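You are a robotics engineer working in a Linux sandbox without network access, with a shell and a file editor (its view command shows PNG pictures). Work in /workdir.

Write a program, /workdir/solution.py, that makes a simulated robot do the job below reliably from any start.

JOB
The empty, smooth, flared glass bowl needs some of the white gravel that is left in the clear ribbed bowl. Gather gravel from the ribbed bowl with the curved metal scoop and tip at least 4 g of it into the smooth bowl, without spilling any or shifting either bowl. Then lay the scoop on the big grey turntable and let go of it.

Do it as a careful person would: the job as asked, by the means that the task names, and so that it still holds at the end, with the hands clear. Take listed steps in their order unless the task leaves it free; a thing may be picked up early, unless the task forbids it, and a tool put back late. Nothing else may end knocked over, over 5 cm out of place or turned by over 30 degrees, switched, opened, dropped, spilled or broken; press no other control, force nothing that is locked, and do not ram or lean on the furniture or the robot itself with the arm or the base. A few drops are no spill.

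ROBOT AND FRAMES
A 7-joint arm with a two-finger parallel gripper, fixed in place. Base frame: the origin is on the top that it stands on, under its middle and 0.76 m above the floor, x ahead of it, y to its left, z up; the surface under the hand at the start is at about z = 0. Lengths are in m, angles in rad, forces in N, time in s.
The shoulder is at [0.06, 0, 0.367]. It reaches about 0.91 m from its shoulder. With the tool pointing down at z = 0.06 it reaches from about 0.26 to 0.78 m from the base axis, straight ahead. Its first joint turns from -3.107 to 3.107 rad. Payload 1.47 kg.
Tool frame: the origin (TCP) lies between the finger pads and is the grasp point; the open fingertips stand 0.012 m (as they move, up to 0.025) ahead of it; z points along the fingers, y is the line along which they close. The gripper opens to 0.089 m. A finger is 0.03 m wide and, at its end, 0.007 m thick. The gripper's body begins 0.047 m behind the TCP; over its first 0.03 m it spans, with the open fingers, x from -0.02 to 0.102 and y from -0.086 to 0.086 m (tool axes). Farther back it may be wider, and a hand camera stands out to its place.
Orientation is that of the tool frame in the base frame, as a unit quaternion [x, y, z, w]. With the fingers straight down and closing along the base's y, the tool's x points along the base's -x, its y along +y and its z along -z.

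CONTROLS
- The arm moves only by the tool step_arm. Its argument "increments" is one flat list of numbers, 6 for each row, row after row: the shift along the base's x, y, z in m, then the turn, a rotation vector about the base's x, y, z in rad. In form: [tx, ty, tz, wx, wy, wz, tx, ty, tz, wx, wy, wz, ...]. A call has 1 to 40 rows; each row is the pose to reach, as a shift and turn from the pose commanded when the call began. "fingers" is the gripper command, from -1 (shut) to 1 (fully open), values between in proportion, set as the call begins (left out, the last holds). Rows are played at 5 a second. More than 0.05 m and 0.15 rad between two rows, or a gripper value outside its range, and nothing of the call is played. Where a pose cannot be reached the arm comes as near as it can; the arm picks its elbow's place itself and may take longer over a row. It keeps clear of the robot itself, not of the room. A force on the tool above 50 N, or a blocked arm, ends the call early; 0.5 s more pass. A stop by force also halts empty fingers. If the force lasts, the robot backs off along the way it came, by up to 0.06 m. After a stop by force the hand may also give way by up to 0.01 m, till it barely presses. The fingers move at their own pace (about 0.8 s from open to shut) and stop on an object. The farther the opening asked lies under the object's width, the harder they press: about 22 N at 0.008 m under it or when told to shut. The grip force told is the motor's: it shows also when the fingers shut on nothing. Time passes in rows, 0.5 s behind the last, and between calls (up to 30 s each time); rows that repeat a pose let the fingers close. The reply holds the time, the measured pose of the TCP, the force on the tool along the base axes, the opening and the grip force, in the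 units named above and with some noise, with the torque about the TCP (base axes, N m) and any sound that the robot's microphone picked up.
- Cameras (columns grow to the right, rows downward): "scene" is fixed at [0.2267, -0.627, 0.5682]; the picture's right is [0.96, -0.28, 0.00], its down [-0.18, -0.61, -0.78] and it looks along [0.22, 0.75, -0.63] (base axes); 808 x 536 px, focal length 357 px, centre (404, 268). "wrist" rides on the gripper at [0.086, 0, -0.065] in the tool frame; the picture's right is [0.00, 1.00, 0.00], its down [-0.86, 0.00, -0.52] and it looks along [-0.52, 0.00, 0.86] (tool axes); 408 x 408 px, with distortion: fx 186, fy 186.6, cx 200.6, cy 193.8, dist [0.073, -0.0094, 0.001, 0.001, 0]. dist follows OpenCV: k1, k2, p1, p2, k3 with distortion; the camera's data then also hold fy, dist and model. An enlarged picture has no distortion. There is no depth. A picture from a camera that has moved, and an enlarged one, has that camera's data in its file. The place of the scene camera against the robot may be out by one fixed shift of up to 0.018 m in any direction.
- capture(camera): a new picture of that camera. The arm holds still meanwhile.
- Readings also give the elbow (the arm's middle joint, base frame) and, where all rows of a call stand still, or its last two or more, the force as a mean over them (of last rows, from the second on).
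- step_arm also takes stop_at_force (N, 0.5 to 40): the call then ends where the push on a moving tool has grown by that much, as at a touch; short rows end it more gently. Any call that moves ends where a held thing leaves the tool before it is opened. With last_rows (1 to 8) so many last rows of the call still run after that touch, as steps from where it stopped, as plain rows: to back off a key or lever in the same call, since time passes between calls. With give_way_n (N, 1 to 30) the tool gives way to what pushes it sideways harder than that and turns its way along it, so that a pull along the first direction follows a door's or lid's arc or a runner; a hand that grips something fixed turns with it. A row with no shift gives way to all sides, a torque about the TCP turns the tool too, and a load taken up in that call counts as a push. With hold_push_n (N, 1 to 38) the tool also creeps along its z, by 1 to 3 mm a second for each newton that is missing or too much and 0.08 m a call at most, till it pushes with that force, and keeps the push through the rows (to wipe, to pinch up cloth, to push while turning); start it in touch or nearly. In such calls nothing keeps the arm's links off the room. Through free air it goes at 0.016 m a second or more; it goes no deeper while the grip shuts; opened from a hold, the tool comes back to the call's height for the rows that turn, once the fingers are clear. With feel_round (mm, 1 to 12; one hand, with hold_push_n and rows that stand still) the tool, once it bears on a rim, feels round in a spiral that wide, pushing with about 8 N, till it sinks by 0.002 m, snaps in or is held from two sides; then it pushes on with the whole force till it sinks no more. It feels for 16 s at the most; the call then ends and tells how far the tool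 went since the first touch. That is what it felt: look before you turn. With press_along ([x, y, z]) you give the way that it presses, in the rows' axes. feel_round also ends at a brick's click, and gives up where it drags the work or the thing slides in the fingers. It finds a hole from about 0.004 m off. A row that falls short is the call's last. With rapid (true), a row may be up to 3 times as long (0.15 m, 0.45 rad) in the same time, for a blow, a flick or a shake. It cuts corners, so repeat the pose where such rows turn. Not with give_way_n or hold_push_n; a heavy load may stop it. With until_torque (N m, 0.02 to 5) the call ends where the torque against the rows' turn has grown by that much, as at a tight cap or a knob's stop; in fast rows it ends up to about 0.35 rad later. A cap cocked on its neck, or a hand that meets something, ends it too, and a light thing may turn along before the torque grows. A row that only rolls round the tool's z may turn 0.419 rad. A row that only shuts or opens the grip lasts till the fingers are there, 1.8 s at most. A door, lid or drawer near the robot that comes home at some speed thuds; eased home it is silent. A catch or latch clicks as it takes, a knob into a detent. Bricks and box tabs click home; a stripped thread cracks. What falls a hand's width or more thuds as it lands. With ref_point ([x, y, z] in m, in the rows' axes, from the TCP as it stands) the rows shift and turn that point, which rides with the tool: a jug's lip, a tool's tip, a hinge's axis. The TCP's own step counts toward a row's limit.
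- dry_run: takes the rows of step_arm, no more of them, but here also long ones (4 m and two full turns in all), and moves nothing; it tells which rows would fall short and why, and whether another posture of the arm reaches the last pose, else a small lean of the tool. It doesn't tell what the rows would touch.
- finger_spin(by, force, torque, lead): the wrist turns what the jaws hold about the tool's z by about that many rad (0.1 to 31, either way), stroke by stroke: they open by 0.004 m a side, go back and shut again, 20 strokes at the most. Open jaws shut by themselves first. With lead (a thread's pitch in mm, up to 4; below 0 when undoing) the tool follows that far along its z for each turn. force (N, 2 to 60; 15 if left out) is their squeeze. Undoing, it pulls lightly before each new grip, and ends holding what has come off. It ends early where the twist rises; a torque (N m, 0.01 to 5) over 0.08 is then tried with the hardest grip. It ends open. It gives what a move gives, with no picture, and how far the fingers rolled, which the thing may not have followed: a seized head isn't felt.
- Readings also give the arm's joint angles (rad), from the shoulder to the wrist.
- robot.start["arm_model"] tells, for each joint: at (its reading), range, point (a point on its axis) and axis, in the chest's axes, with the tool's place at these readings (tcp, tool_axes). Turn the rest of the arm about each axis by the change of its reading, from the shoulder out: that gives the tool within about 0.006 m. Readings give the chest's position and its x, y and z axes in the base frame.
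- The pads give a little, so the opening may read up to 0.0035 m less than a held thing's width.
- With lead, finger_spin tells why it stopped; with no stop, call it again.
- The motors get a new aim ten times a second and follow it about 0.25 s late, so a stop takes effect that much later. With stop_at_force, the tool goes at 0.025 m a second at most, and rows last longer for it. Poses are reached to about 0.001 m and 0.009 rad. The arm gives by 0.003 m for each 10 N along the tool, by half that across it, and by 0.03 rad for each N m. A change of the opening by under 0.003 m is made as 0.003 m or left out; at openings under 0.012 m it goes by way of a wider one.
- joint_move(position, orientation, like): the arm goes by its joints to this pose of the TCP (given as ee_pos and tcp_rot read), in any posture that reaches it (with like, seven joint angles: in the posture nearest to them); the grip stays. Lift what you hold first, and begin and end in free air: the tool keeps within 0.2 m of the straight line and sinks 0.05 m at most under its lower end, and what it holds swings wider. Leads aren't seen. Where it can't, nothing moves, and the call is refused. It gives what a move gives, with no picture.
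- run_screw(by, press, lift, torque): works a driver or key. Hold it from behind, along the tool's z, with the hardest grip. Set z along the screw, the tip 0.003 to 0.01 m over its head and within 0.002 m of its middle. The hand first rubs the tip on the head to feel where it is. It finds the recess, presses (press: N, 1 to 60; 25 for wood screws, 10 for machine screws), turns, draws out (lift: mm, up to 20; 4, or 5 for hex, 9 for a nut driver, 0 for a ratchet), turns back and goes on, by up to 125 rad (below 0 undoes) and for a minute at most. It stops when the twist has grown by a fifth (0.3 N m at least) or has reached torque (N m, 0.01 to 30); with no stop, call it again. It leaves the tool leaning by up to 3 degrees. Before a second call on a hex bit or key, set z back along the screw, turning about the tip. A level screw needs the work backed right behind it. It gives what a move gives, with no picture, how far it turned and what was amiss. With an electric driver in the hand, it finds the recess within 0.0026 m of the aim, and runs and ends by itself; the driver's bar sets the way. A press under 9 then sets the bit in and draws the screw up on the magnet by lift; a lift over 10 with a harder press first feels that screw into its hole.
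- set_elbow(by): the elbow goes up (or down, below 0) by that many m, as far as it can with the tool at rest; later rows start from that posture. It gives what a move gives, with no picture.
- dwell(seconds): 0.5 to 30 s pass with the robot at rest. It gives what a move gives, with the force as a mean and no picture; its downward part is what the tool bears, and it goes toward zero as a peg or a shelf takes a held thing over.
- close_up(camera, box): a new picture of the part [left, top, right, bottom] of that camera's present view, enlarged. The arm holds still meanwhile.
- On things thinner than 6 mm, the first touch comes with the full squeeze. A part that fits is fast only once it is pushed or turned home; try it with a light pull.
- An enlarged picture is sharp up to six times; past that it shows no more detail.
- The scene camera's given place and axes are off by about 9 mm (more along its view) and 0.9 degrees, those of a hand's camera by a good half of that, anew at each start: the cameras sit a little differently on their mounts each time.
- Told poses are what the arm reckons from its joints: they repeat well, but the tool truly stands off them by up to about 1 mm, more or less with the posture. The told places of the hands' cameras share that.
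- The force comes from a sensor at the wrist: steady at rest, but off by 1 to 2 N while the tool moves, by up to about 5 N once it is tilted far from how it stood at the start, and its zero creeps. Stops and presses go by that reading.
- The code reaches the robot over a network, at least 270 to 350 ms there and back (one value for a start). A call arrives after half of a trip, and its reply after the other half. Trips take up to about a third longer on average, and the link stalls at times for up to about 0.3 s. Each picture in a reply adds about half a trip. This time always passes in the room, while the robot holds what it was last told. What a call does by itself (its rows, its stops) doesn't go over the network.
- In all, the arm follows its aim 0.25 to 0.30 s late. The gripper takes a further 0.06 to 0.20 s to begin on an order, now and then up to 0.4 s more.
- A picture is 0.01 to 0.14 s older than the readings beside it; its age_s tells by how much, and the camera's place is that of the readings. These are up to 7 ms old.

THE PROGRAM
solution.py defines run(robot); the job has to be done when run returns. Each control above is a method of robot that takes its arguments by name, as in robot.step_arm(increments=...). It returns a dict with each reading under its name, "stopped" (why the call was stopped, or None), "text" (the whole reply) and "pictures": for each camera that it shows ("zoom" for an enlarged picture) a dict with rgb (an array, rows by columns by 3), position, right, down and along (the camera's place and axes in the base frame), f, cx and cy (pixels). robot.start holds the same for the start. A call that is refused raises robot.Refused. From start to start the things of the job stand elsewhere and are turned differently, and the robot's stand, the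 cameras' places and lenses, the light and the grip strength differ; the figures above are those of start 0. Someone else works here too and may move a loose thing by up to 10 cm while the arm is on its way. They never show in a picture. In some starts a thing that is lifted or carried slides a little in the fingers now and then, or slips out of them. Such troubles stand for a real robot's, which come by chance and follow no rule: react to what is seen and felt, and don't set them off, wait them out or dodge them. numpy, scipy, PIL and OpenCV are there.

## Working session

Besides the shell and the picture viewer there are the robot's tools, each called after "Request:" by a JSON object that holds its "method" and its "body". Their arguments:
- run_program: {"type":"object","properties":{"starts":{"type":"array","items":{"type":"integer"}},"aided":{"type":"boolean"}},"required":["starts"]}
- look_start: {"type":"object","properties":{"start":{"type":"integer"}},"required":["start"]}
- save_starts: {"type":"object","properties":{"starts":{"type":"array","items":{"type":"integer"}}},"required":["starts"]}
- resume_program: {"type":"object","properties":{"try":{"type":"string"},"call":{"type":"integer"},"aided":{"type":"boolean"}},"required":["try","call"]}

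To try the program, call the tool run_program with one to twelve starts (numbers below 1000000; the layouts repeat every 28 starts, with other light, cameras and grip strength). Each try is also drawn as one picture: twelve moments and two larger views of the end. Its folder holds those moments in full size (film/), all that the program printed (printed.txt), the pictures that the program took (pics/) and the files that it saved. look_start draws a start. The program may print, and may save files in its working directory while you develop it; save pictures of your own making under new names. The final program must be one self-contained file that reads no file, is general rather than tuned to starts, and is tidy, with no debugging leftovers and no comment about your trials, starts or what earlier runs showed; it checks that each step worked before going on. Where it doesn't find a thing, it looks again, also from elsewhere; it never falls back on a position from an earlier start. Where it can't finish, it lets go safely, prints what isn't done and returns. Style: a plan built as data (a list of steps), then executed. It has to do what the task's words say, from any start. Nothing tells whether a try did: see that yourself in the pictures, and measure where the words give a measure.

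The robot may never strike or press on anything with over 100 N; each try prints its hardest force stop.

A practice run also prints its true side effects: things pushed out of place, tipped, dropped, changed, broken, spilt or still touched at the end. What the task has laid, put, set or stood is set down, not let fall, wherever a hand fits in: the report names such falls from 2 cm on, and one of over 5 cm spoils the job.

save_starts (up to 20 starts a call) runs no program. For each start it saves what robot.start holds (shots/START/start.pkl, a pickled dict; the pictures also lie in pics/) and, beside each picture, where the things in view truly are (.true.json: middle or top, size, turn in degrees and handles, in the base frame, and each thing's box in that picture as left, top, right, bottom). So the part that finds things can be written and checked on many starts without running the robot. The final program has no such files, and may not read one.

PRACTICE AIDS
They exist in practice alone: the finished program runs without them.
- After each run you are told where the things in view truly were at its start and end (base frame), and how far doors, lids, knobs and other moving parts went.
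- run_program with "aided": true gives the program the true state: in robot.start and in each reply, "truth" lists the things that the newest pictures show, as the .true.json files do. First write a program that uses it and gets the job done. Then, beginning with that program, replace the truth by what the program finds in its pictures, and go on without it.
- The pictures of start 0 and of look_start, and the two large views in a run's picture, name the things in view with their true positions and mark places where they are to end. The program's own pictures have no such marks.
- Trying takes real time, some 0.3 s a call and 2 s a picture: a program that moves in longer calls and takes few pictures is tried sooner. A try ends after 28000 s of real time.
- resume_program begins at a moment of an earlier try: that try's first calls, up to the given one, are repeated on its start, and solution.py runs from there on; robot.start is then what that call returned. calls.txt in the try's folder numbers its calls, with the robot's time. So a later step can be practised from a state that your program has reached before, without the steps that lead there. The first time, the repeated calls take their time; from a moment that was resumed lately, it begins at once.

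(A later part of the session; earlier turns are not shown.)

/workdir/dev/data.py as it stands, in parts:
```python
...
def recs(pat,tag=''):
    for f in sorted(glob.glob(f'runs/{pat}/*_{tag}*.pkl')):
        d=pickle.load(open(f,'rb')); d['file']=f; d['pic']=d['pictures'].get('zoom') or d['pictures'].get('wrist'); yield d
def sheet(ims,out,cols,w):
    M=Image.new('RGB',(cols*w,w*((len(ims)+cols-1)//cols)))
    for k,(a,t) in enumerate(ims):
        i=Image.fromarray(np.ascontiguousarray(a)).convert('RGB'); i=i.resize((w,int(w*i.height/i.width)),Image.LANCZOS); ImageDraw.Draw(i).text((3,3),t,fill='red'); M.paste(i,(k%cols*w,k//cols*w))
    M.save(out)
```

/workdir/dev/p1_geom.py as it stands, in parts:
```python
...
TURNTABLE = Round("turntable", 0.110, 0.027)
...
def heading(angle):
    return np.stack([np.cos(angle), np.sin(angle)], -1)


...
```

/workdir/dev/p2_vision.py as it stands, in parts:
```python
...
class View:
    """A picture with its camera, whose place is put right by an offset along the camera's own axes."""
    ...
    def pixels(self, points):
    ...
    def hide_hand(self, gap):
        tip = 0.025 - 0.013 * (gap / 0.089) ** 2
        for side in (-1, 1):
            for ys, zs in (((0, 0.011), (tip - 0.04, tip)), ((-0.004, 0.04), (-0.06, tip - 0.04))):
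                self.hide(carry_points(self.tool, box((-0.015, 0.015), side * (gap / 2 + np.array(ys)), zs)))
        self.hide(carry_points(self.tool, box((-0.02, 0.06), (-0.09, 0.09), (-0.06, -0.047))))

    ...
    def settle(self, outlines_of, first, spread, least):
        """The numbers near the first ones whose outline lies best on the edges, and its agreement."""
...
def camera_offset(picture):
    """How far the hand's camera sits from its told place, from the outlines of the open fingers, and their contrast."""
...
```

```bash
cd /workdir/dev; cat p4_legs.py
```

```text
def routes_from(kinematics, room, grip, keys, near, tries=30):
    """Routes that begin at the keys in any clear posture; those far from the posture near cost more."""
    keys = np.array(keys)
    joints, which, ease = kinematics.postures(key_pose(keys) @ grip, room, tries)
    return [Route(q, q, keys[i], e, 0.03 * np.linalg.norm(q - near)) for q, i, e in zip(joints, which, ease)]


# ---------------------------------------------------------------- the scoop's paths

@dataclass(frozen=True)
class Hold:
    """A way to take the scoop: the tool's pose in the lip's frame, the opening before, and the gaps that it shuts to."""
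    grip: np.ndarray
    opening: float = 0.055
    gaps: tuple = (0.014, 0.025)


def turning_hold(x, lean, roll, side=0, **options):
    """A hold at x along the scoop; with a roll of 180 the camera is on the handle's side."""
    axis = np.array([x, 0, HANDLE_HEIGHT]) - SCOOP_LIP
    axes = turn(0, rad(side)) @ leaning_tool(rad(lean)) @ turn(2, rad(roll))
    return Hold(pose(axes, axis - (0.009 if side else 0.007 if lean else 0.003) * axes[:, 2]), **options)


# The working hold takes the handle at its bulge, so that the handle's end bears on the palm.
WORKING_GRIP = grip_at(-0.055, 0.028, rad(60))
WORKING_HOLD = Hold(WORKING_GRIP)
HELD = WORKING_GRIP
# Holds that only serve to turn the scoop on the table, the best first.
TURNING_HOLDS = (
    [turning_hold(-0.085, lean, roll) for lean, roll in ((25, 0), (0, 0), (-20, 180), (0, 180), (45, 0), (-40, 180))]
    + [turning_hold(-0.05, lean, roll) for lean, roll in ((0, 0), (-20, 180))]
    + [turning_hold(-0.08, 0, roll, side, opening=0.04) for side in (20, -20) for roll in (0, 180)]
    + [turning_hold(0.02, lean, roll, opening=0.089, gaps=(0.06, 0.082))
       for lean, roll in ((0, 0), (0, 180), (25, 0), (-25, 180))])
SCOOP_BALLS = np.c_[carry_points(np.linalg.inv(WORKING_GRIP), np.array([[x, 0, 0.018] for x in (-0.025, -0.065, -0.105)])),
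                    np.full(3, 0.04)]
SCOOP_CORNERS = np.array([[0, 0, 0], [-0.02, 0.038, 0], [-0.02, -0.038, 0], [-0.075, 0.038, 0], [-0.075, -0.038, 0],
                          [-0.13, 0.038, 0], [-0.13, -0.038, 0], [-0.175, 0, 0], [-0.22, 0, 0]])
HOVER = 0.09
CARRY_HEIGHT = 0.16
CARRY_TILT = rad(-4)
AZIMUTHS = rad(np.arange(-180, 180, 15))

# A stroke is (cost, its bearing to the left of the scoop, the lip's way as (past the bowl's middle, height, tilt)).
STEEP = [(-0.04, 0.075, 68), (-0.04, 0.034, 68), (0.015, 0.029, 60), (0.043, 0.037, 35), (0.056, 0.058, 14)]
SLANT = [(-0.04, 0.075, 55), (-0.037, 0.033, 55), (0.02, 0.028, 50), (0.047, 0.037, 33), (0.058, 0.058, 14)]
SIDEWAYS = [(-0.04, 0.085, 65), (-0.04, 0.046, 65), (0.017, 0.041, 60), (0.037, 0.046, 45), (0.047, 0.069, 22)]
STROKES = [(0, 0, STEEP), (0.1, 0, SLANT), (0.2, 50, SIDEWAYS), (0.2, -50, SIDEWAYS)]
# The way of the edge that the gravel runs over, as (tilt, height).
TIPPING = [(0, 0.16), (45, 0.13), (80, 0.105), (125, 0.09)]


def level_key(middle, azimuth, height):
    """The key of a level scoop whose middle is at the given place."""
    return np.r_[middle + SCOOP_LIP[0] * heading(azimuth), height, azimuth, 0, 0]


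def carry_key(lip, azimuth):
    return np.r_[lip, CARRY_HEIGHT, azimuth, CARRY_TILT, 0]


def with_height(key, height):
    return np.r_[key[:2], height, key[3:]]


def go_over(place, turns):
    """The leg that takes the level scoop over a place."""
    return lambda key: [(None, 0.05 * abs(by), [carry_key(place, key[3] + by)]) for by in rad(turns)]


def stroke_through(bowl):
    """The leg that draws the scoop through the gravel and lifts it out level."""
    def leg(key):
        azimuth, options = key[3], []
        for cost, side, way in STROKES:
            middle = bowl + 0.04 * abs(np.sin(rad(side))) * heading(azimuth)
            keys = [np.r_[middle + past * heading(azimuth + rad(side)), z, azimuth, rad(tilt) * heading(rad(side))]
                    for past, z, tilt in way]
            out = np.r_[bowl + 0.06 * heading(azimuth), 0.115, azimuth, 0, 0]
            options.append((None, cost, [with_height(keys[0], 0.125), *keys, out, carry_key(out[:2], azimuth)]))
        return options
    return leg


def tip_into(bowl):
    """The leg that tips the scoop over a bowl, ahead or to a side, and then lifts it away."""
    def leg(key):
        options = []
        for side in rad([0, 35, -35, 60, -60]):
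            edge = np.array([-0.008, 0.033 * np.sin(side), 0.028])
            for drift in rad([0, 45, -45]):
                keys = []
                for tilt, height in TIPPING:
                    attitude = np.r_[key[3] + drift * (tilt / TIPPING[-1][0]) ** 2, rad(tilt) * heading(side)]
                    offset = key_pose(np.r_[0, 0, 0, attitude])[:3, :3] @ edge
                    keys.append(np.r_[np.r_[bowl, height] - offset, attitude])
                options.append((None, 0.1 * abs(side) + 0.05 * abs(drift), [*keys, with_height(keys[-1], 0.16)]))
        return options
    return leg


def down_and_up(low, high):
    """The leg that lowers the scoop, or the hand that is to take it, and raises it again."""
    return lambda key: [(None, 0, [with_height(key, low), with_height(key, high)])]


def slide_keys(middle, azimuth, shift, by):
    """The scoop's way just over the table, as it shifts and turns about its middle."""
    return np.array([level_key(middle + np.sqrt(share) * shift, azimuth + share * by, 0.006)
                     for share in np.linspace(0, 1, 9) ** 1.5])


def better_rests(kinematics, room, middle, azimuth):
    """Near ways over the table, as (cost, keys), that end where the working grip has plenty of room."""
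    shifts = [np.zeros(2)] + [far * heading(way) for far in (0.04, 0.08, 0.13, 0.19) for way in AZIMUTHS[::2]]
    moves = [(shift, by) for shift in shifts for by in rad(np.arange(-180, 181, 20))]
    ways = np.array([slide_keys(middle, azimuth, *move) for move in moves])
    points = carry_points(key_pose(ways), SCOOP_CORNERS)
    gaps = room.gap_on_table(points).min(2)
    free = np.flatnonzero((gaps.min(1) > np.minimum(gaps[:, 0] - 0.003, 0.018)) & (gaps[:, -1] > 0.035))
    if not len(free):
        return []
    rests = key_pose([with_height(ways[i, -1], 0) for i in free]) @ WORKING_GRIP
    _, which, ease = kinematics.postures(rests, room, tries=10)
    best = np.zeros(len(free))
    np.maximum.at(best, which, ease)
    costs = [(2 * np.linalg.norm(moves[i][0]) + 0.08 * abs(moves[i][1]) + 1 - min(spare, 1), i)
             for i, spare in zip(free, best) if spare > 0.6]
    return [(cost, ways[i]) for cost, i in sorted(costs)[:60]]


def slide_along(ways):
    """The leg that moves the scoop along one of the ways, sets it down and raises the hand."""
    return lambda key: [(None, cost, [*way, with_height(way[-1], 0), with_height(way[-1], HOVER)]) for cost, way in ways]
```

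```bash
cd /workdir/dev; cat p5_job.py eyes_truth.py
```

```text
# ---------------------------------------------------------------- moving

class Failed(Exception):
    """A step didn't work."""


class ScoopLost(Failed):
    """The scoop is no longer in the fingers."""


SLOW, STEADY, BRISK = (0.006, 0.04), (0.016, 0.06), (0.03, 0.1)


def finger_command(gap):
    return float(np.clip(2 * gap / 0.089 - 1, -1, 1))


class Arm:
    """The robot's moves, each of them checked."""

    def __init__(self, robot):
        self.robot = robot
        self.reading = robot.start
        self.kinematics = Kinematics(robot.start)
        self.holding = None

    @property
    def joints(self):
        return np.array(self.reading["joint angles"])

    @property
    def tool(self):
        return pose(Rotation.from_quat(self.reading["tcp_rot"]).as_matrix(), self.reading["ee_pos"])

    def has(self, hold):
        return hold.gaps[0] < self.reading["finger_gap"] < hold.gaps[1]

    def note(self, reading):
        self.reading = reading
        if self.holding and not self.has(self.holding):
            self.holding = None
            raise ScoopLost("the scoop has left the fingers")

    def try_rows(self, aims, **options):
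        """Go through the tool poses, and tell whether the last one was reached."""
        for first in range(0, len(aims), 40):
            now = self.tool
            rows = [np.r_[aim[:3, 3] - now[:3, 3], Rotation.from_matrix(aim[:3, :3] @ now[:3, :3].T).as_rotvec()]
                    for aim in aims[first:first + 40]]
            self.note(self.robot.step_arm(increments=np.ravel(rows).tolist(), **options))
            if self.reading["stopped"]:
                return False
        return np.linalg.norm(Kinematics.miss(self.tool[None], aims[-1])) < 0.012

    def try_keys(self, keys, grip, pace, **options):
        """Go from where the tool is to the first key, and on along the others."""
        aims = pose_steps(self.tool, key_pose(keys[0]) @ grip, *pace) + key_steps(keys, grip, *pace)
        return self.try_rows(aims, **options)

    def along(self, keys, grip, pace, **options):
        if not self.try_keys(keys, grip, pace, **options):
            raise Failed(f"the arm stopped short ({self.reading['stopped'] or 'out of reach'})")

    def rise_to(self, height):
        aim = self.tool
        if aim[2, 3] < height:
            aim[2, 3] = height
            self.try_rows(pose_steps(self.tool, aim, *BRISK))

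    def open_to(self, gap):
        self.holding = None
        self.try_rows([self.tool], fingers=finger_command(gap))

    def travel(self, goal, room):
        """Go by the joints to a posture, in pieces short enough to keep to the line that was checked."""
        way = self.kinematics.way(self.joints, goal, room, SCOOP_BALLS if self.holding else FINGER_BALLS)
        if way is None:
            return False
        for last in way:
            first = self.joints
            count = int(np.ceil(np.abs(last - first).max() / 0.9))
            for joints in np.linspace(first, last, count + 1)[1:]:
                tool = self.kinematics.forward(joints[None])[0][0]
                self.note(self.robot.joint_move(position=tool[:3, 3].tolist(), like=joints.tolist(),
                                                orientation=Rotation.from_matrix(tool[:3, :3]).as_quat().tolist()))
                if self.reading["stopped"]:
                    raise Failed(f"the arm was stopped ({self.reading['stopped']})")
        return True


# ---------------------------------------------------------------- the job

SURVEY_SPOTS = [0.52 * heading(rad(way)) for way in (20, -25, 65)]


class Job:
    """What is known of the table, and the steps of the job."""

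    def __init__(self, robot):
        self.arm = Arm(robot)
        self.kinematics = self.arm.kinematics
        self.eyes = Eyes(robot)
        self.places = {}
        self.scoop = None

    @property
    def room(self):
        return Room(dict(self.places), self.eyes.scene_place)

    def routes(self, grip, legs, starts=None, tries=30):
        """Clear routes through the legs, from one of the starting keys or else from where the arm is."""
        joints = self.arm.joints
        if starts is None:
            routes = [Route(joints, joints, pose_key(self.arm.tool @ np.linalg.inv(grip)), 1.0)]
        else:
            routes = routes_from(self.kinematics, self.room, grip, starts, joints, tries)
        for leg in legs:
            routes = extend_routes(self.kinematics, self.room, grip, routes, leg)
        return routes

    def begin(self, routes):
        """Travel to the start of the best route that can be got to, and return that route."""
        for route in routes[:8]:
            if self.arm.travel(route.first, self.room):
                return route
        raise Failed("there is no clear way")

    def look_down_on(self, place, height):
        """Put the hand's camera over a place, with the fingers and the scoop out of the line of sight."""
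        turns = turn(2, AZIMUTHS[::2]) @ leaning_tool(rad(-5 if self.arm.holding else 25))
        aims = np.concatenate([pose(turns, np.r_[place + shift, height] - turns @ WRIST_CAMERA)
                               for shift in (0 * place, -0.1 * place, 0.06 * place / np.linalg.norm(place))])
        joints, which, _ = self.kinematics.postures(aims, self.room, 12)
        ease = self.kinematics.free_ease(joints, self.room, SCOOP_BALLS if self.arm.holding else FINGER_BALLS)
        worth = np.minimum(ease, 0.8) - 0.1 * np.linalg.norm(joints - self.arm.joints, axis=1) - 0.3 * (which >= len(turns))
        return any(self.arm.travel(joints[i], self.room) for i in np.argsort(-worth)[:6] if ease[i] > 0)

    def survey(self):
        self.arm.rise_to(0.4)
        self.places, self.scoop = {}, None
        for spot in SURVEY_SPOTS:
            if self.look_down_on(spot, 0.56):
                self.eyes.survey(self)
        if len(self.places) < 3 or self.scoop is None:
            raise Failed("not everything was found")

    def see_scoop(self):
        """Look at the scoop from where the hand is, and tell how far it lies from where it was thought to."""
        before = self.scoop
        self.scoop = self.eyes.scoop_near(before)
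        if self.scoop is None:
            raise ScoopLost("the scoop is not where it was")
        return np.linalg.norm(self.scoop[:2] - before[:2]) + 0.1 * abs(wrap(self.scoop[2] - before[2]))

    def see(self, thing):
        """Look at a round thing from where the hand is, and tell how far it stands from where it was thought to."""
        before = self.places[thing]
        place = self.eyes.round_near(thing, before, self.arm.holding)
        if place is None:
            raise Failed(f"the {thing.name} is not where it was")
        self.places[thing] = place
        return np.linalg.norm(place - before)

    def scoop_key(self, height, ahead=0.0):
        return level_key(self.scoop[:2] + ahead * heading(self.scoop[2]), self.scoop[2], height)

    def reach_for_scoop(self, hold, height=0.0, ahead=0.0):
        """From over the scoop, bring the open fingers down round it, looking on the way."""
        self.arm.open_to(0.089)
        for level in (0.04, height):
            if self.see_scoop() > 0.02:
                self.arm.rise_to(HOVER + 0.03)
                raise Failed("the scoop has moved")
            fingers = finger_command(0.089 if level > height else hold.opening)
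            if not self.arm.try_keys([self.scoop_key(level, ahead)], hold.grip, STEADY, stop_at_force=8, fingers=fingers):
                self.arm.rise_to(HOVER + 0.03)
                raise Failed("the fingers met something on the way down")

    def close(self, hold):
        self.arm.open_to(0)
        if not self.arm.has(hold):
            self.arm.open_to(hold.opening)
            self.arm.rise_to(HOVER + 0.03)
            raise Failed("the fingers missed the scoop")
        self.arm.holding = hold

    def taking_routes(self):
        return self.routes(WORKING_GRIP, [down_and_up(0, CARRY_HEIGHT)], [self.scoop_key(HOVER)], tries=100)

    def present_scoop(self):
        """If the working hold has no room where the scoop lies, turn and shift the scoop on the table."""
        if any(route.ease > 0.35 for route in self.taking_routes()):
            return
        legs = [down_and_up(0, 0.006), slide_along(better_rests(self.kinematics, self.room, self.scoop[:2], self.scoop[2]))]
        ways = [(route.worth - 0.06 * i, i, route) for i, hold in enumerate(TURNING_HOLDS)
                for route in self.routes(hold.grip, legs, [self.scoop_key(HOVER)])[:1]]
        if not ways:
            raise Failed("the scoop can't be reached")
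        _, i, route = max(ways)
        print("turning hold", i)
        hold, keys = TURNING_HOLDS[i], self.begin([route]).legs[1]
        self.reach_for_scoop(hold)
        self.close(hold)
        self.eyes.debug("turn grip")
        self.arm.along(keys[1:-1], hold.grip, STEADY)
        self.eyes.debug("turned")
        self.arm.open_to(hold.opening)
        self.arm.along(keys[-1:], hold.grip, BRISK)
        self.scoop = np.r_[keys[-1, :2] - SCOOP_LIP[0] * heading(keys[-1, 3]), keys[-1, 3]]

    def take_scoop(self):
        self.begin(self.taking_routes())
        self.reach_for_scoop(WORKING_HOLD, height=0.003, ahead=-0.004)
        self.arm.open_to(0.032)
        self.eyes.debug("before push")
        self.arm.try_keys([self.scoop_key(0.003, ahead=0.010)], WORKING_GRIP, SLOW, stop_at_force=8)
        self.eyes.debug("after push")
        self.arm.try_keys([self.scoop_key(0.003, ahead=0.005), self.scoop_key(0, ahead=0.005)], WORKING_GRIP, SLOW)
        self.close(WORKING_HOLD)
        self.eyes.debug("closed")
        self.arm.rise_to(CARRY_HEIGHT + 0.04)
        self.eyes.debug("lifted"); self.eyes.shot("inhand")

    def gather(self):
        def legs():
            return [stroke_through(self.places[RIBBED]), go_over(self.places[FLARED], np.arange(-120, 121, 20)),
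                    tip_into(self.places[FLARED])]
        route = self.begin(self.routes(HELD, legs(), [carry_key(self.places[RIBBED], way) for way in AZIMUTHS]))
        if self.see(RIBBED) > 0.02:
            raise Failed("the ribbed bowl has moved")
        route = self.begin(self.routes(HELD, legs()))
        keys = route.legs[0]
        print("dig", np.degrees(keys[2, 3:]).round(), route.ease)
        self.arm.along(keys[:3], HELD, STEADY)
        for k in range(2, 7):
            self.arm.along(keys[k:k + 2], HELD, SLOW)
            self.eyes.debug("dig")
        self.arm.along(keys[-2:], HELD, STEADY)
        self.eyes.debug("loaded")
        self.eyes.gravel_in_scoop()

    def tip(self):
        route = self.begin(self.routes(HELD, [go_over(self.places[FLARED], np.arange(-120, 121, 20)), tip_into(self.places[FLARED])]))
        self.arm.along(route.legs[0], HELD, STEADY)
        self.see(FLARED)
        route = self.begin(self.routes(HELD, [tip_into(self.places[FLARED])]))
        keys = route.legs[0]
        print("pour", np.degrees(keys[[0, -1], 3:]).round(), route.ease)
        self.arm.along(keys[:-2], HELD, STEADY)
        self.eyes.scene_zoom(self.places[FLARED])
        self.arm.along(keys[-3:-1], HELD, SLOW)
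        self.arm.note(self.arm.robot.dwell(seconds=1.0))
        self.eyes.scene_zoom(self.places[FLARED])
        self.eyes.gravel_in_scoop()
        self.arm.along(keys[-2:], HELD, STEADY)
        self.eyes.debug("poured")

    def count(self):
        self.look_down_on(self.places[FLARED], 0.4)
        self.eyes.gravel_in_bowl(self.places[FLARED])

    def lay_scoop(self):
        top = TURNTABLE.height
        self.begin(self.routes(HELD, [down_and_up(top, 0.14)], [level_key(self.places[TURNTABLE], way, 0.14) for way in AZIMUTHS]))
        if self.see(TURNTABLE) > 0.02:
            raise Failed("the turntable has moved")
        azimuth = pose_key(self.arm.tool @ np.linalg.inv(HELD))[3]
        self.arm.along([level_key(self.places[TURNTABLE], azimuth, top + 0.035)], HELD, STEADY)
        self.arm.try_keys([level_key(self.places[TURNTABLE], azimuth, top - 0.001)], HELD, SLOW, stop_at_force=4)
        self.eyes.debug("down")
        self.arm.open_to(0.06)
        self.arm.rise_to(0.2)
        self.eyes.debug("released")
        self.arm.open_to(0.089)
        self.look_down_on(self.places[TURNTABLE], 0.4)
        self.eyes.scoop_near(np.r_[self.places[TURNTABLE], azimuth])


@dataclass(frozen=True)
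class Step:
    aim: str
    action: callable
    back: int = 0


PLAN = [
    Step("find the things", Job.survey),
    Step("present the scoop", Job.present_scoop),
    Step("take the scoop", Job.take_scoop, 1),
    Step("gather gravel", Job.gather),
    Step("tip", Job.tip),
    Step("count", Job.count),
    Step("lay", Job.lay_scoop),
]


def run(robot):
    job = Job(robot)
    i, fails = 0, 0
    while i < len(PLAN) and fails < 5:
        try:
            PLAN[i].action(job)
            print("done:", PLAN[i].aim, job.arm.reading["time_s"])
            i += 1
        except ScoopLost as trouble:
            print(PLAN[i].aim, trouble, job.arm.reading["text"][:400]); fails += 1; job.eyes.debug("lost")
            job.arm.open_to(0.089)
            i = 0
        except Failed as trouble:
            print(PLAN[i].aim, trouble); fails += 1
            i -= PLAN[i].back

import pickle
WRIST_CAMERA = np.array([0.086, 0, -0.065])
NAMES={RIBBED:'ribbed bowl',FLARED:'flared bowl',TURNTABLE:'turntable'}
class Eyes:
    def __init__(s,robot):
        s.robot=robot; s.scene=robot.start['pictures'].get('scene') or robot.capture(camera='scene')['pictures']['scene']; s.scene_place=np.array(s.scene['position']); s.n=0; s.truth={}
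        s.keep('start',robot.start)
    def keep(s,tag,r):
        for t in r.get('truth',[]): s.truth[t['name']]=t
        s.n+=1; d=dict(r); d['known']=dict(s.truth); d['tag']=tag
        pickle.dump(d,open(f'{s.n:03d}_{tag}.pkl','wb')); return r
    def shot(s,tag): return s.keep(tag,s.robot.capture(camera='wrist'))
    def zoom(s,tag,box): return s.keep(tag,s.robot.close_up(camera='wrist',box=[int(b) for b in box]))
    def scene_zoom(s,p):
        cam=s.scene; d=np.r_[p,.08]-cam['position']; u=np.array([d@cam['right'],d@cam['down']])/(d@cam['along'])*cam['f']+[cam['cx'],cam['cy']]; h=0.2*cam['f']/(d@cam['along'])
        try: s.robot.close_up(camera='scene',box=[int(max(0,u[0]-h)),int(max(0,u[1]-h*.66)),int(min(808,u[0]+h)),int(min(536,u[1]+h*.66))])
        except s.robot.Refused: pass
    def place(s,th): t=s.truth.get(NAMES[th]); return t and np.array(t.get('centre',t.get('top'))[:2])
    def scoop(s): t=s.truth['metal scoop']; az=wrap(rad(t['yaw'])+np.pi); return np.r_[np.array(t['handles'][0][:2])+0.0655*heading(az),az]
    def survey(s,job):
        c=s.shot('survey')['pictures']['wrist']
        for tag,p,z in [(NAMES[th][:4],s.place(th),th.height) for th in NAMES]+[('scoop',s.scoop()[:2],.02)]:
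            if p is not None: s.zoom_at(c,'s'+tag,np.r_[p,z],.15)
        for th in NAMES:
            if s.place(th) is not None: job.places[th]=s.place(th)
        job.scoop=s.scoop()
    def zoom_at(s,c,tag,p,r):
        d=p-c['position']; u=np.array([d@c['right'],d@c['down']])/(d@c['along'])*c['f']+[c['cx'],c['cy']]; h=min(200,r*186/(d@c['along']))
        if min(u)>20 and u[0]<388 and u[1]<330: u=np.clip(u,h,408-h); s.zoom(tag,[u[0]-h,u[1]-h,u[0]+h,u[1]+h])
    def scoop_near(s,before): s.shot('scoop'); return s.scoop()
    def round_near(s,th,before,holding): s.shot('round'+NAMES[th][:4]); return s.place(th)
    def gravel_in_scoop(s): s.zoom('inscoop',[120,70,280,230])
    def gravel_in_bowl(s,p):
        c=s.shot('bowl')['pictures']['wrist']; d=np.r_[p,.01]-c['position']; u=np.array([d@c['right'],d@c['down']])/(d@c['along'])*c['f']+[c['cx'],c['cy']]
        u=np.clip(u,45,363); s.zoom('inbowl',[u[0]-45,u[1]-45,u[0]+45,u[1]+45])
    def debug(s,tag):
        r=s.robot.dwell(seconds=0.5)
        for t in r.get('truth',[]): s.truth[t['name']]=t
        t=s.truth['metal scoop']; R=Rotation.from_quat(r['tcp_rot']).as_matrix()
        print('   ',tag,[((np.array(x)-r['ee_pos'])@R*1000).round(0).astype(int).tolist() for x in (t['handles'][0],t['centre'])],'tilt',t.get('tilt'),'z',t['centre'][2],'gap',r['finger_gap'],r['mean force'],r['torque'])
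```

```bash
cd /workdir/dev; cat p2_vision.py; cat t_find.py; cat data.py
```

```text
# ---------------------------------------------------------------- pictures

WRIST_CAMERA = np.array([0.086, 0, -0.065])
WRIST_MOUNT = pose(turn(1, rad(-31.14)) @ turn(2, rad(90)), WRIST_CAMERA)


def edge_field(grey, smooth, faint):
    """Edge directions as doubled angles, so that both sides of a line agree; edges below faint count less."""
    grey = cv2.GaussianBlur(grey, (0, 0), 0.7)
    gx, gy = (cv2.Sobel(grey, cv2.CV_32F, dx, 1 - dx, scale=1 / 8) for dx in (1, 0))
    tensor = cv2.GaussianBlur(np.dstack([gx * gx - gy * gy, 2 * gx * gy, gx * gx + gy * gy]), (0, 0), smooth)
    return tensor[..., :2] / (tensor[..., 2:] + faint ** 2)


def doubled_normals(tangents):
    x, y = tangents[..., 0], tangents[..., 1]
    return np.stack([y * y - x * x, -2 * x * y], -1) / (x * x + y * y + 1e-18)[..., None]


def sample(image, pixels):
    pixels = pixels.astype(np.float32) - 0.5
    return cv2.remap(image, pixels[..., 0], pixels[..., 1], cv2.INTER_LINEAR)


def pieces(corners, step):
    """A line through the corners, cut into short pieces: an array of their two ends."""
    corners = np.asarray(corners, float)
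    along = np.r_[0, np.cumsum(np.linalg.norm(np.diff(corners, axis=0), axis=1))]
    cuts = np.linspace(0, along[-1], max(1, round(along[-1] / step)) + 1)
    points = np.stack([np.interp(cuts, along, corners[:, i]) for i in range(3)], 1)
    return np.stack([points[:-1], points[1:]], 1)


def box(xs, ys, zs):
    return np.array([[x, y, z] for x in xs for y in ys for z in zs])


def mirrored(outline):
    return np.concatenate([outline, outline[:, ::-1] * [1, -1, 1]])


def climb(score, first, spread, rounds=7, tries=250):
    """The best numbers near the first ones, by drawing ever closer round the best so far."""
    random = np.random.default_rng(0)
    best, shape = np.array(first, float), np.diag(np.square(spread))
    for _ in range(rounds):
        trials = np.vstack([best, random.multivariate_normal(best, shape, tries, method="eigh")])
        ranked = trials[np.argsort(-score(trials))[:tries // 10]]
        best = ranked[0]
        shape = 0.15 * shape + 0.85 * (ranked - best).T @ (ranked - best) / len(ranked)
    return best


class View:
    """A picture with its camera, whose place is put right by an offset along the camera's own axes."""

    def __init__(self, picture, offset=(0, 0, 0)):
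        self.rgb = np.asarray(picture["rgb"])
        self.axes = np.array([picture["right"], picture["down"], picture["along"]])
        self.position = picture["position"] + np.asarray(offset) @ self.axes
        self.tool = pose(self.axes.T, picture["position"]) @ np.linalg.inv(WRIST_MOUNT)
        self.focal = np.array([picture["f"], picture.get("fy", picture["f"])])
        self.centre = np.array([picture["cx"], picture["cy"]])
        self.lens = picture.get("dist", np.zeros(5))
        self.grey = np.log(self.rgb.mean(2, dtype=np.float32) + 20)
        self.clear = np.ones(self.grey.shape, np.float32)

    def pixels(self, points):
        local = (points - self.position) @ self.axes.T
        x, y = (np.clip(local[..., i] / np.maximum(local[..., 2], 1e-3), -1.6, 1.6) for i in (0, 1))
        k1, k2, p1, p2, k3 = self.lens
        r = x * x + y * y
        grow = 1 + r * (k1 + r * (k2 + r * k3))
        bent = [x * grow + 2 * p1 * x * y + p2 * (r + 2 * x * x), y * grow + p1 * (r + 2 * y * y) + 2 * p2 * x * y]
        return np.stack(bent, -1) * self.focal + self.centre

    def pixel_size(self, point):
        return max((point - self.position) @ self.axes[2], 0.05) / self.focal[0]

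    def hide(self, points):
        """Leave out the part of the picture that a solid with these corners covers."""
        hull = cv2.convexHull(np.round(self.pixels(points)).astype(np.int32))
        cv2.fillConvexPoly(self.clear, hull, 0)
        cv2.polylines(self.clear, [hull], True, 0, int(round(self.focal[0] / 25)))

    def hide_hand(self, gap):
        tip = 0.025 - 0.013 * (gap / 0.089) ** 2
        for side in (-1, 1):
            for ys, zs in (((0, 0.011), (tip - 0.04, tip)), ((-0.004, 0.04), (-0.06, tip - 0.04))):
                self.hide(carry_points(self.tool, box((-0.015, 0.015), side * (gap / 2 + np.array(ys)), zs)))
        self.hide(carry_points(self.tool, box((-0.02, 0.06), (-0.09, 0.09), (-0.06, -0.047))))

    def flat(self, image, middle, height, reach, step):
        """The image as seen straight down on a level plane: columns go with x and rows with y."""
        ticks = np.arange(-int(reach / step), int(reach / step) + 1) * step
        x, y = np.meshgrid(middle[0] + ticks, middle[1] + ticks)
        return sample(image, self.pixels(np.dstack([x, y, np.full_like(x, height)])))

    def agreement(self, field, outlines, least=0.6):
        """How well the edges follow each outline, from 0 to 1; less if under the least share of it is in sight."""
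        ends = self.pixels(outlines)
        middles = ends.mean(-2)
        seen = sample(self.clear, middles)
        match = (sample(field, middles) * doubled_normals(ends[..., 1, :] - ends[..., 0, :])).sum(-1)
        return (match * seen).sum(-1) / np.maximum(seen.sum(-1), least * seen.shape[-1])

    def search(self, outline, azimuths, middle, reach, least, count):
        """The best few places (x, y, azimuth) within reach for a nearly level outline."""
        height, size = outline[..., 2].mean(), np.linalg.norm(outline[..., :2], axis=-1).max()
        step = max(self.pixel_size(np.r_[middle, height]), 0.001)
        clear = self.flat(self.clear, middle, height, reach + size, step)
        field = edge_field(self.flat(self.grey, middle, height, reach + size, step), 0.003 / step, 0.006)
        clear = cv2.erode(clear, np.ones((7, 7)))
        thin = max(1, int(0.0035 / step))
        first = len(clear) // 2 % thin
        layers = np.dstack([field * clear[..., None], clear])[first::thin, first::thin]
        step, half, best, way = step * thin, int(size / (step * thin)) + 2, -1.0, 0.0
        for azimuth in azimuths:
            turned = (outline @ turn(2, azimuth).T)[..., :2]
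            column, row = np.round(turned.mean(1) / step).astype(int).T + half
            stamp = np.zeros((2 * half + 1, 2 * half + 1, 3), np.float32)
            np.add.at(stamp, (row, column), np.c_[doubled_normals(turned[:, 1] - turned[:, 0]), np.ones(len(row))])
            a, b, seen = (cv2.filter2D(layers[..., i], -1, stamp[..., i], borderType=cv2.BORDER_CONSTANT) for i in range(3))
            score = (a + b) / np.maximum(seen, least * len(outline))
            best, way = np.maximum(best, score), np.where(score > best, azimuth, way)
        row, column = np.nonzero(best == cv2.dilate(best, np.ones((7, 7))))
        shifts = (np.c_[column, row] - len(best) // 2) * step
        order = [i for i in np.argsort(-best[row, column]) if np.linalg.norm(shifts[i]) <= reach]
        return [np.r_[middle + shifts[i], way[row[i], column[i]]] for i in order[:count]]

    def settle(self, outlines_of, first, spread, least):
        """The numbers near the first ones whose outline lies best on the edges, and its agreement."""
        best = first
        for smooth, faint, share in ((2.5, 0.012, 1.0), (0.9, 0.03, 0.35)):
            field = edge_field(self.grey, smooth, faint)
            best = climb(lambda trials: self.agreement(field, outlines_of(trials), least), best, share * np.array(spread))
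        return best, self.agreement(edge_field(self.grey, 1.3, 0.005), outlines_of(best[None]), least)[0]


def camera_offset(picture):
    """How far the hand's camera sits from its told place, from the outlines of the open fingers, and their contrast."""
    corners = np.array([[0.015, 0.007, 0], [0.015, 0.007, 0.012], [0.015, 0, 0.012], [-0.015, 0, 0.012], [-0.015, 0, -0.022]])
    finger = pieces(corners + [0, 0.0457, 0], 0.002)
    view = View(picture)
    outline = carry_points(view.tool, mirrored(finger))
    shade = np.clip(view.grey, np.log(55), np.log(150))

    def contrast(offsets, width):
        ends = view.pixels(outline - (offsets @ view.axes)[:, None, None])
        along = ends[..., 1, :] - ends[..., 0, :]
        out = along[..., ::-1] * [-1, 1] / np.linalg.norm(along, axis=-1, keepdims=True) * width
        soft = cv2.GaussianBlur(shade, (0, 0), 0.7 * width)
        return (sample(soft, ends.mean(-2) + out) - sample(soft, ends.mean(-2) - out)).mean(-1)

    offset = climb(partial(contrast, width=4), np.zeros(3), [0.005, 0.005, 0.007])
    offset = climb(partial(contrast, width=1.3), offset, [0.0015, 0.0015, 0.002])
    return offset, contrast(offset[None], 2)[0]


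# ---------------------------------------------------------------- finding things

# Edges of the scoop about its handle's axis: the rim of the blade, and the sides of the handle.
BLADE_EDGES = mirrored(np.concatenate([
    pieces([[-0.0202, 0, 0.008], [-0.0202, 0.0353, 0.008]], 0.005),
    pieces([[-0.0202, 0.0353, 0.008], [0.03, 0.037, 0.0103], [0.06, 0.0373, 0.0066], [0.08, 0.0363, -0.0007],
            [0.094, 0.031, -0.0074], [0.1075, 0.012, -0.014], [0.1107, 0, -0.018]], 0.0058)]))
HANDLE_EDGES = mirrored(pieces([[-0.027, 0.007, 0], [-0.05, 0.007, 0], [-0.08, 0.0098, 0], [-0.1, 0.0095, 0],
                                [-0.1065, 0.007, 0], [-0.1095, 0, 0]], 0.0055))
LIP_FROM_AXIS = pose(np.eye(3), SCOOP_LIP - [0, 0, HANDLE_HEIGHT])


def rolled(angle):
    return pose(turn(0, angle), np.zeros(3))


def lying_scoop_edges(trials, height):
    """The edges of a scoop that lies at (x, y, azimuth, roll) on a top of this height."""
    axis = pose(turn(2, trials[:, 2]), np.c_[trials[:, :2], np.full(len(trials), height + HANDLE_HEIGHT)])[:, None]
    return np.concatenate([carry_points(axis @ rolled(trials[:, None, 3]), BLADE_EDGES),
                           carry_points(axis, HANDLE_EDGES)], 1)


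def find_scoop(view, middle, reach, height=0.0):
    """Likely places (x, y, azimuth) of the scoop, each with its agreement, the best first."""
    edges = partial(lying_scoop_edges, height=height)
    rough = view.search(edges(np.zeros((1, 4)))[0], rad(np.arange(0, 360, 6)), middle, reach, 0.6, count=5)
    found = [view.settle(edges, np.r_[first, 0], [0.007, 0.007, 0.06, 0.12], 0.6) for first in rough]
    return sorted(((place[:3], agreement) for place, agreement in found), key=lambda one: -one[1])


def axis_in_tool(trials):
    """The handle's axis in the tool frame, for a scoop that has slid by (ahead, up, droop, roll) in the working grip."""
    pivot = np.linalg.inv(WORKING_GRIP)[:3, :3]
    droop = pose(pivot @ turn(1, trials[:, 2]) @ pivot.T, trials[:, :2] @ pivot[:, [0, 2]].T)
    return droop @ np.linalg.inv(LIP_FROM_AXIS @ WORKING_GRIP) @ rolled(trials[:, 3])


def find_slide(view):
    """How the scoop has slid in the working grip, and the agreement."""
    def edges(trials):
        return carry_points((view.tool @ axis_in_tool(trials))[:, None], BLADE_EDGES)
    found = [view.settle(edges, [0, 0, droop, roll], [0.003, 0.002, 0.05, 0.12], 0.6)
             for droop in (0, 0.15) for roll in (-0.2, 0.2)]
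    return max(found, key=lambda one: one[1])


def rim_edges(trials, thing):
    ring = np.c_[thing.radius * heading(np.linspace(0, 2 * np.pi, 73)), np.full(73, thing.height)]
    return np.stack([ring[:-1], ring[1:]], 1) + np.c_[trials, np.zeros(len(trials))][:, None, None]


def roughness(view, place, height):
    """How grainy the middle of a round thing looks, or None if it is out of sight."""
    step = 0.002
    grey = view.flat(view.grey, place, height, 0.06, step)
    clear = cv2.erode(view.flat(view.clear, place, height, 0.06, step), np.ones((9, 9))) > 0.99
    grain = np.abs(cv2.GaussianBlur(grey, (0, 0), 0.6) - cv2.GaussianBlur(grey, (0, 0), 2.5))
    return np.median(grain[clear]) if clear.mean() > 0.25 else None


def find_round(view, thing, middle, reach, least=0.6):
    """Likely places of a round thing, each with its agreement, the best first."""
    edges = partial(rim_edges, thing=thing)
    rough = view.search(edges(np.zeros((1, 2)))[0], [0.0], middle, reach, least, count=4)
    found = [view.settle(edges, first[:2], [0.003, 0.003], least) for first in rough]
    return sorted(found, key=lambda one: -one[1])
import sys,time; sys.path.insert(0,'dev'); from t_cal import *
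NAMES={RIBBED:'ribbed bowl',FLARED:'flared bowl',TURNTABLE:'turntable'}
def tr(d,th):
    if th is None: t=d['known']['metal scoop']; az=rad(t['yaw'])+np.pi; return np.r_[np.array(t['handles'][0][:2])+.0655*heading(az),az]
    t=d['known'][NAMES[th]]; return np.array(t.get('centre',t.get('top'))[:2])
def fmt(v,F,t,th,n=2):
    out=''
    for p,a in F[:n]:
        r=th and roughness(v,p,.045 if th is RIBBED else .02)
        out+=' [%d %.2f%s]'%(np.linalg.norm(p[:2]-t[:2])*1e3,a,' r%.3f'%r if r else ' %ddeg'%np.degrees(wrap(p[2]-t[2])) if th is None else '')
    return out
if __name__=='__main__':
  for run in sys.argv[1:]:
    o=camera_offset(next(recs(run,'survey'))['pic'])[0]; rng=np.random.default_rng(0); held=None
    for d in recs(run):
        tag=d['tag']; t0=time.time()
        if tag in('start','quad','inscoop','inbowl') or tag[0]=='z': continue
        v=View(d['pic'],o); out=''
        if tag=='survey':
            v.hide_hand(.089); mid=v.position[:2]
            for th in list(NAMES)+[None]:
                t=tr(d,th); F=find_round(v,th,mid,.6) if th else find_scoop(v,mid,.6)
                out+='\n     %s px%s'%(th.name[:4] if th else 'scoo',v.pixels(np.r_[t[:2],.05]).round())+fmt(v,F,t,th,3)
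        elif tag in('scoop','sscoop'):
            v.hide_hand(.089); t=tr(d,None); out=fmt(v,find_scoop(v,t[:2]+rng.normal(size=2)*.02,.12,.027 if d['known']['metal scoop']['centre'][2]>.04 else 0),t,None)
        elif tag in('sribb','sflar','sturn'):
            th={'sribb':RIBBED,'sflar':FLARED,'sturn':TURNTABLE}[tag]; v.hide_hand(.089); t=tr(d,th); out=fmt(v,find_round(v,th,t,.04),t,th)
        elif tag in('inhand','roundribb','roundflar','roundturn','bowl'):
            sl,a=find_slide(v); out='slide %s %.2f'%((sl*[1e3,1e3,57.3,57.3]).round(1),a)
            ax=v.tool@axis_in_tool(sl[None])[0]; t=d['known']['metal scoop']; out+=' err %s'%((carry_points(ax,np.array([[-.0655,0,0]]))[0]-t['handles'][0])@ax[:3,:3]*1e3).round()
            if tag!='inhand':
                th={'roundribb':RIBBED,'roundflar':FLARED,'roundturn':TURNTABLE,'bowl':FLARED}[tag]; v.hide_hand(.022); v.hide(carry_points(ax,BLADE_EDGES[:,0])); t=tr(d,th)
                out+=fmt(v,find_round(v,th,t+rng.normal(size=2)*.02,.13,.3),t,th)
        print(d['file'][5:],'%.1fs'%(time.time()-t0),out)
import pickle,glob,os,numpy as np
from PIL import Image,ImageDraw
def recs(pat,tag=''):
    for f in sorted(glob.glob(f'runs/{pat}/*_{tag}*.pkl')):
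        d=pickle.load(open(f,'rb')); d['file']=f; d['pic']=d['pictures'].get('zoom') or d['pictures'].get('wrist'); yield d
def sheet(ims,out,cols,w):
    M=Image.new('RGB',(cols*w,w*((len(ims)+cols-1)//cols)))
    for k,(a,t) in enumerate(ims):
        i=Image.fromarray(np.ascontiguousarray(a)).convert('RGB'); i=i.resize((w,int(w*i.height/i.width)),Image.LANCZOS); ImageDraw.Draw(i).text((3,3),t,fill='red'); M.paste(i,(k%cols*w,k//cols*w))
    M.save(out)
```

```bash
cd /workdir; cat dev/t_cal.py; ls runs/015_start11 runs/015_start17 | head -150 | tr '\n' ' '; cat > /tmp/a.py <<'E'
import sys; sys.path.insert(0,'dev')
from data import *
ims=[(d['pic']['rgb'],d['file'][5:]) for d in recs('015_start17') if d['tag']!='start']
print(len(ims))
sheet(ims[:20],'/tmp/s1.png',5,380)
sheet(ims[20:40],'/tmp/s2.png',5,380)
E
python3 /tmp/a.py
```

```text
import sys; sys.path.insert(0,'dev'); from data import *
exec(''.join(open(f'dev/{n}.py').read() for n in ('p1_geom','p3_plan','p4_legs','p2_vision')))
def T(d): return pose(Rotation.from_quat(d['tcp_rot']).as_matrix(),d['ee_pos'])
if __name__=='__main__':
    O=[]
    for s in range(28):
        if s in(8,10): continue
        d=pickle.load(open(f'shots/{s}/start.pkl','rb')); o,c=camera_offset(d['pictures']['wrist']); O.append(o); print(s,(o*1e3).round(1),round(c,2),end=' | ')
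    print('\nmean',np.mean(O,0)*1e3,np.std(O,0)*1e3)
    for run in ('015_start11','015_start17','015_start6','015_start26','012_start20','012_start1'):
        print(run,*[(o*1e3).round(1).tolist()+[round(float(c),2)] for d in recs(run,'survey') for o,c in [camera_offset(d['pic'])]])
runs/015_start11: 001_start.pkl 002_survey.pkl 003_sflar.pkl 004_sturn.pkl 005_sscoop.pkl 006_survey.pkl 007_sflar.pkl 008_sturn.pkl 009_sscoop.pkl 010_survey.pkl 011_sscoop.pkl 012_scoop.pkl 013_scoop.pkl 014_scoop.pkl 015_scoop.pkl 016_inhand.pkl 017_roundribb.pkl 018_inscoop.pkl 019_roundflar.pkl 020_inscoop.pkl 021_bowl.pkl 022_inbowl.pkl 023_roundturn.pkl 024_scoop.pkl calls.txt film film.png pics printed.txt solution.py  runs/015_start17: 001_start.pkl 002_survey.pkl 003_sribb.pkl 004_sflar.pkl 005_sturn.pkl 006_sscoop.pkl 007_survey.pkl 008_sturn.pkl 009_survey.pkl 010_sturn.pkl 011_sscoop.pkl 012_scoop.pkl 013_scoop.pkl 014_scoop.pkl 015_scoop.pkl 016_inhand.pkl 017_roundribb.pkl 018_inscoop.pkl 019_roundflar.pkl 020_inscoop.pkl 021_bowl.pkl 022_inbowl.pkl 023_roundturn.pkl 024_scoop.pkl calls.txt film film.png pics printed.txt solution.py 23
```

View /tmp/s1.png

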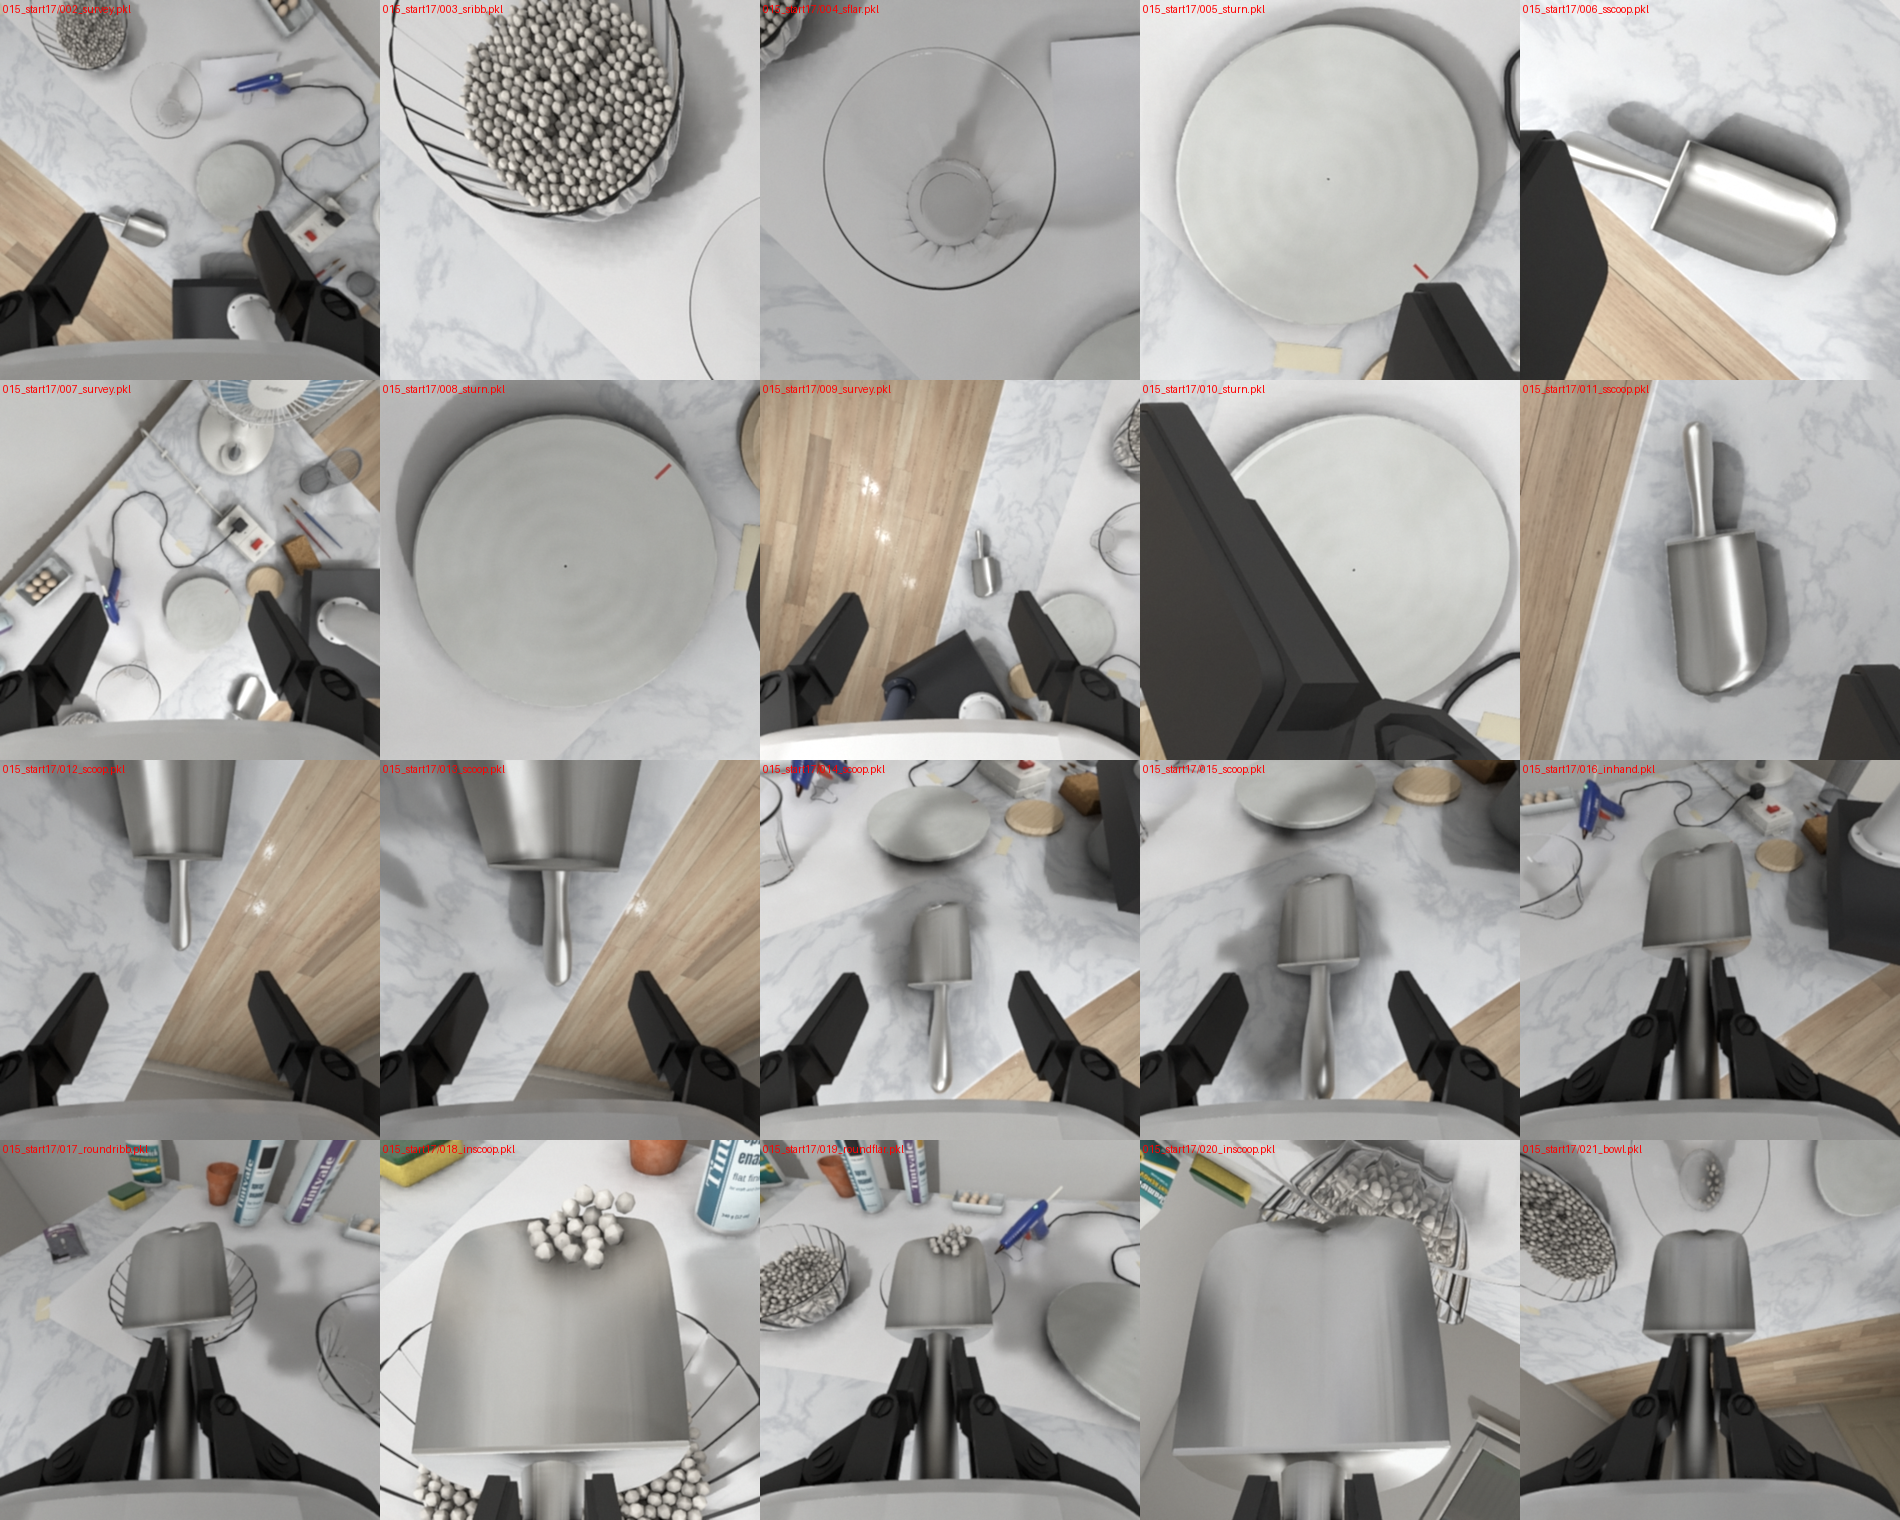

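```bash
cd /workdir; cat > dev/t_turn.py <<'E'
import sys; sys.path.insert(0,'dev'); from t_find import *
ims=[]
for run in ('015_start11','015_start17','015_start6','015_start26'):
    o=camera_offset(next(recs(run,'survey'))['pic'])[0]
    for d in list(recs(run,'sturn'))+list(recs(run,'roundturn')):
        v=View(d['pic'],o); v.hide_hand(.089 if d['tag']=='sturn' else .022); t=tr(d,TURNTABLE)
        def edges(tr_):
            a=np.linspace(0,2*np.pi,73); ring=np.concatenate([tr_[:,None,:2]+tr_[:,None,2:3]*heading(a),np.full((len(tr_),73,1),.027)],-1)
            return np.stack([ring[:,:-1],ring[:,1:]],2)
        out=[]
        for r0 in (.105,.11,.115,.12,.125):
            b,a=v.settle(edges,np.r_[t,r0],[.004,.004,.003],.4); out.append((a,b))
        a,b=max(out,key=lambda x:x[0])
        print(d['file'][5:],((b[:2]-t)*1e3).round(1),(b[2]*1e3).round(1),round(a,2),'cam z',v.position[2].round(2), d['known']['turntable'] if len(ims)==0 else '')
        im=v.rgb.copy(); px=v.pixels(edges(b[None])[0][:,0])
        for p in px: cv2.circle(im,(int(p[0]),int(p[1])),1,(255,0,0),-1)
        ims.append((im,d['file'][5:]))
sheet(ims,'/tmp/s1.png',5,400)
E
python3 dev/t_turn.py
```

```text
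015_start11/004_sturn.pkl [-0.7 -1.2] 121.3 0.89 cam z 0.57 {'name': 'turntable', 'top': [0.308, -0.278, 0.027], 'size': [0.22, 0.22], 'yaw': 180.0}
015_start11/008_sturn.pkl [-0.7 -0.7] 118.6 0.93 cam z 0.57 
015_start11/023_roundturn.pkl [-16.7  -7. ] 130.2 0.3 cam z 0.28 
015_start17/005_sturn.pkl [7.3 1.6] 118.1 0.92 cam z 0.56 
015_start17/008_sturn.pkl [ 0.4 -9.7] 117.1 0.96 cam z 0.56 
015_start17/010_sturn.pkl [ 1.6 10.2] 120.5 0.78 cam z 0.56 
015_start17/023_roundturn.pkl [ -7.1 -24.8] 130.7 0.26 cam z 0.27 
015_start6/008_sturn.pkl [-2.9  6.5] 117.9 0.91 cam z 0.56 
015_start6/025_roundturn.pkl [-0.9  1.5] 118.3 0.23 cam z 0.27 
015_start26/005_sturn.pkl [-1.7  4.5] 118.6 0.96 cam z 0.56 
015_start26/027_roundturn.pkl [-0.4  3.4] 119.8 0.2 cam z 0.28 
```

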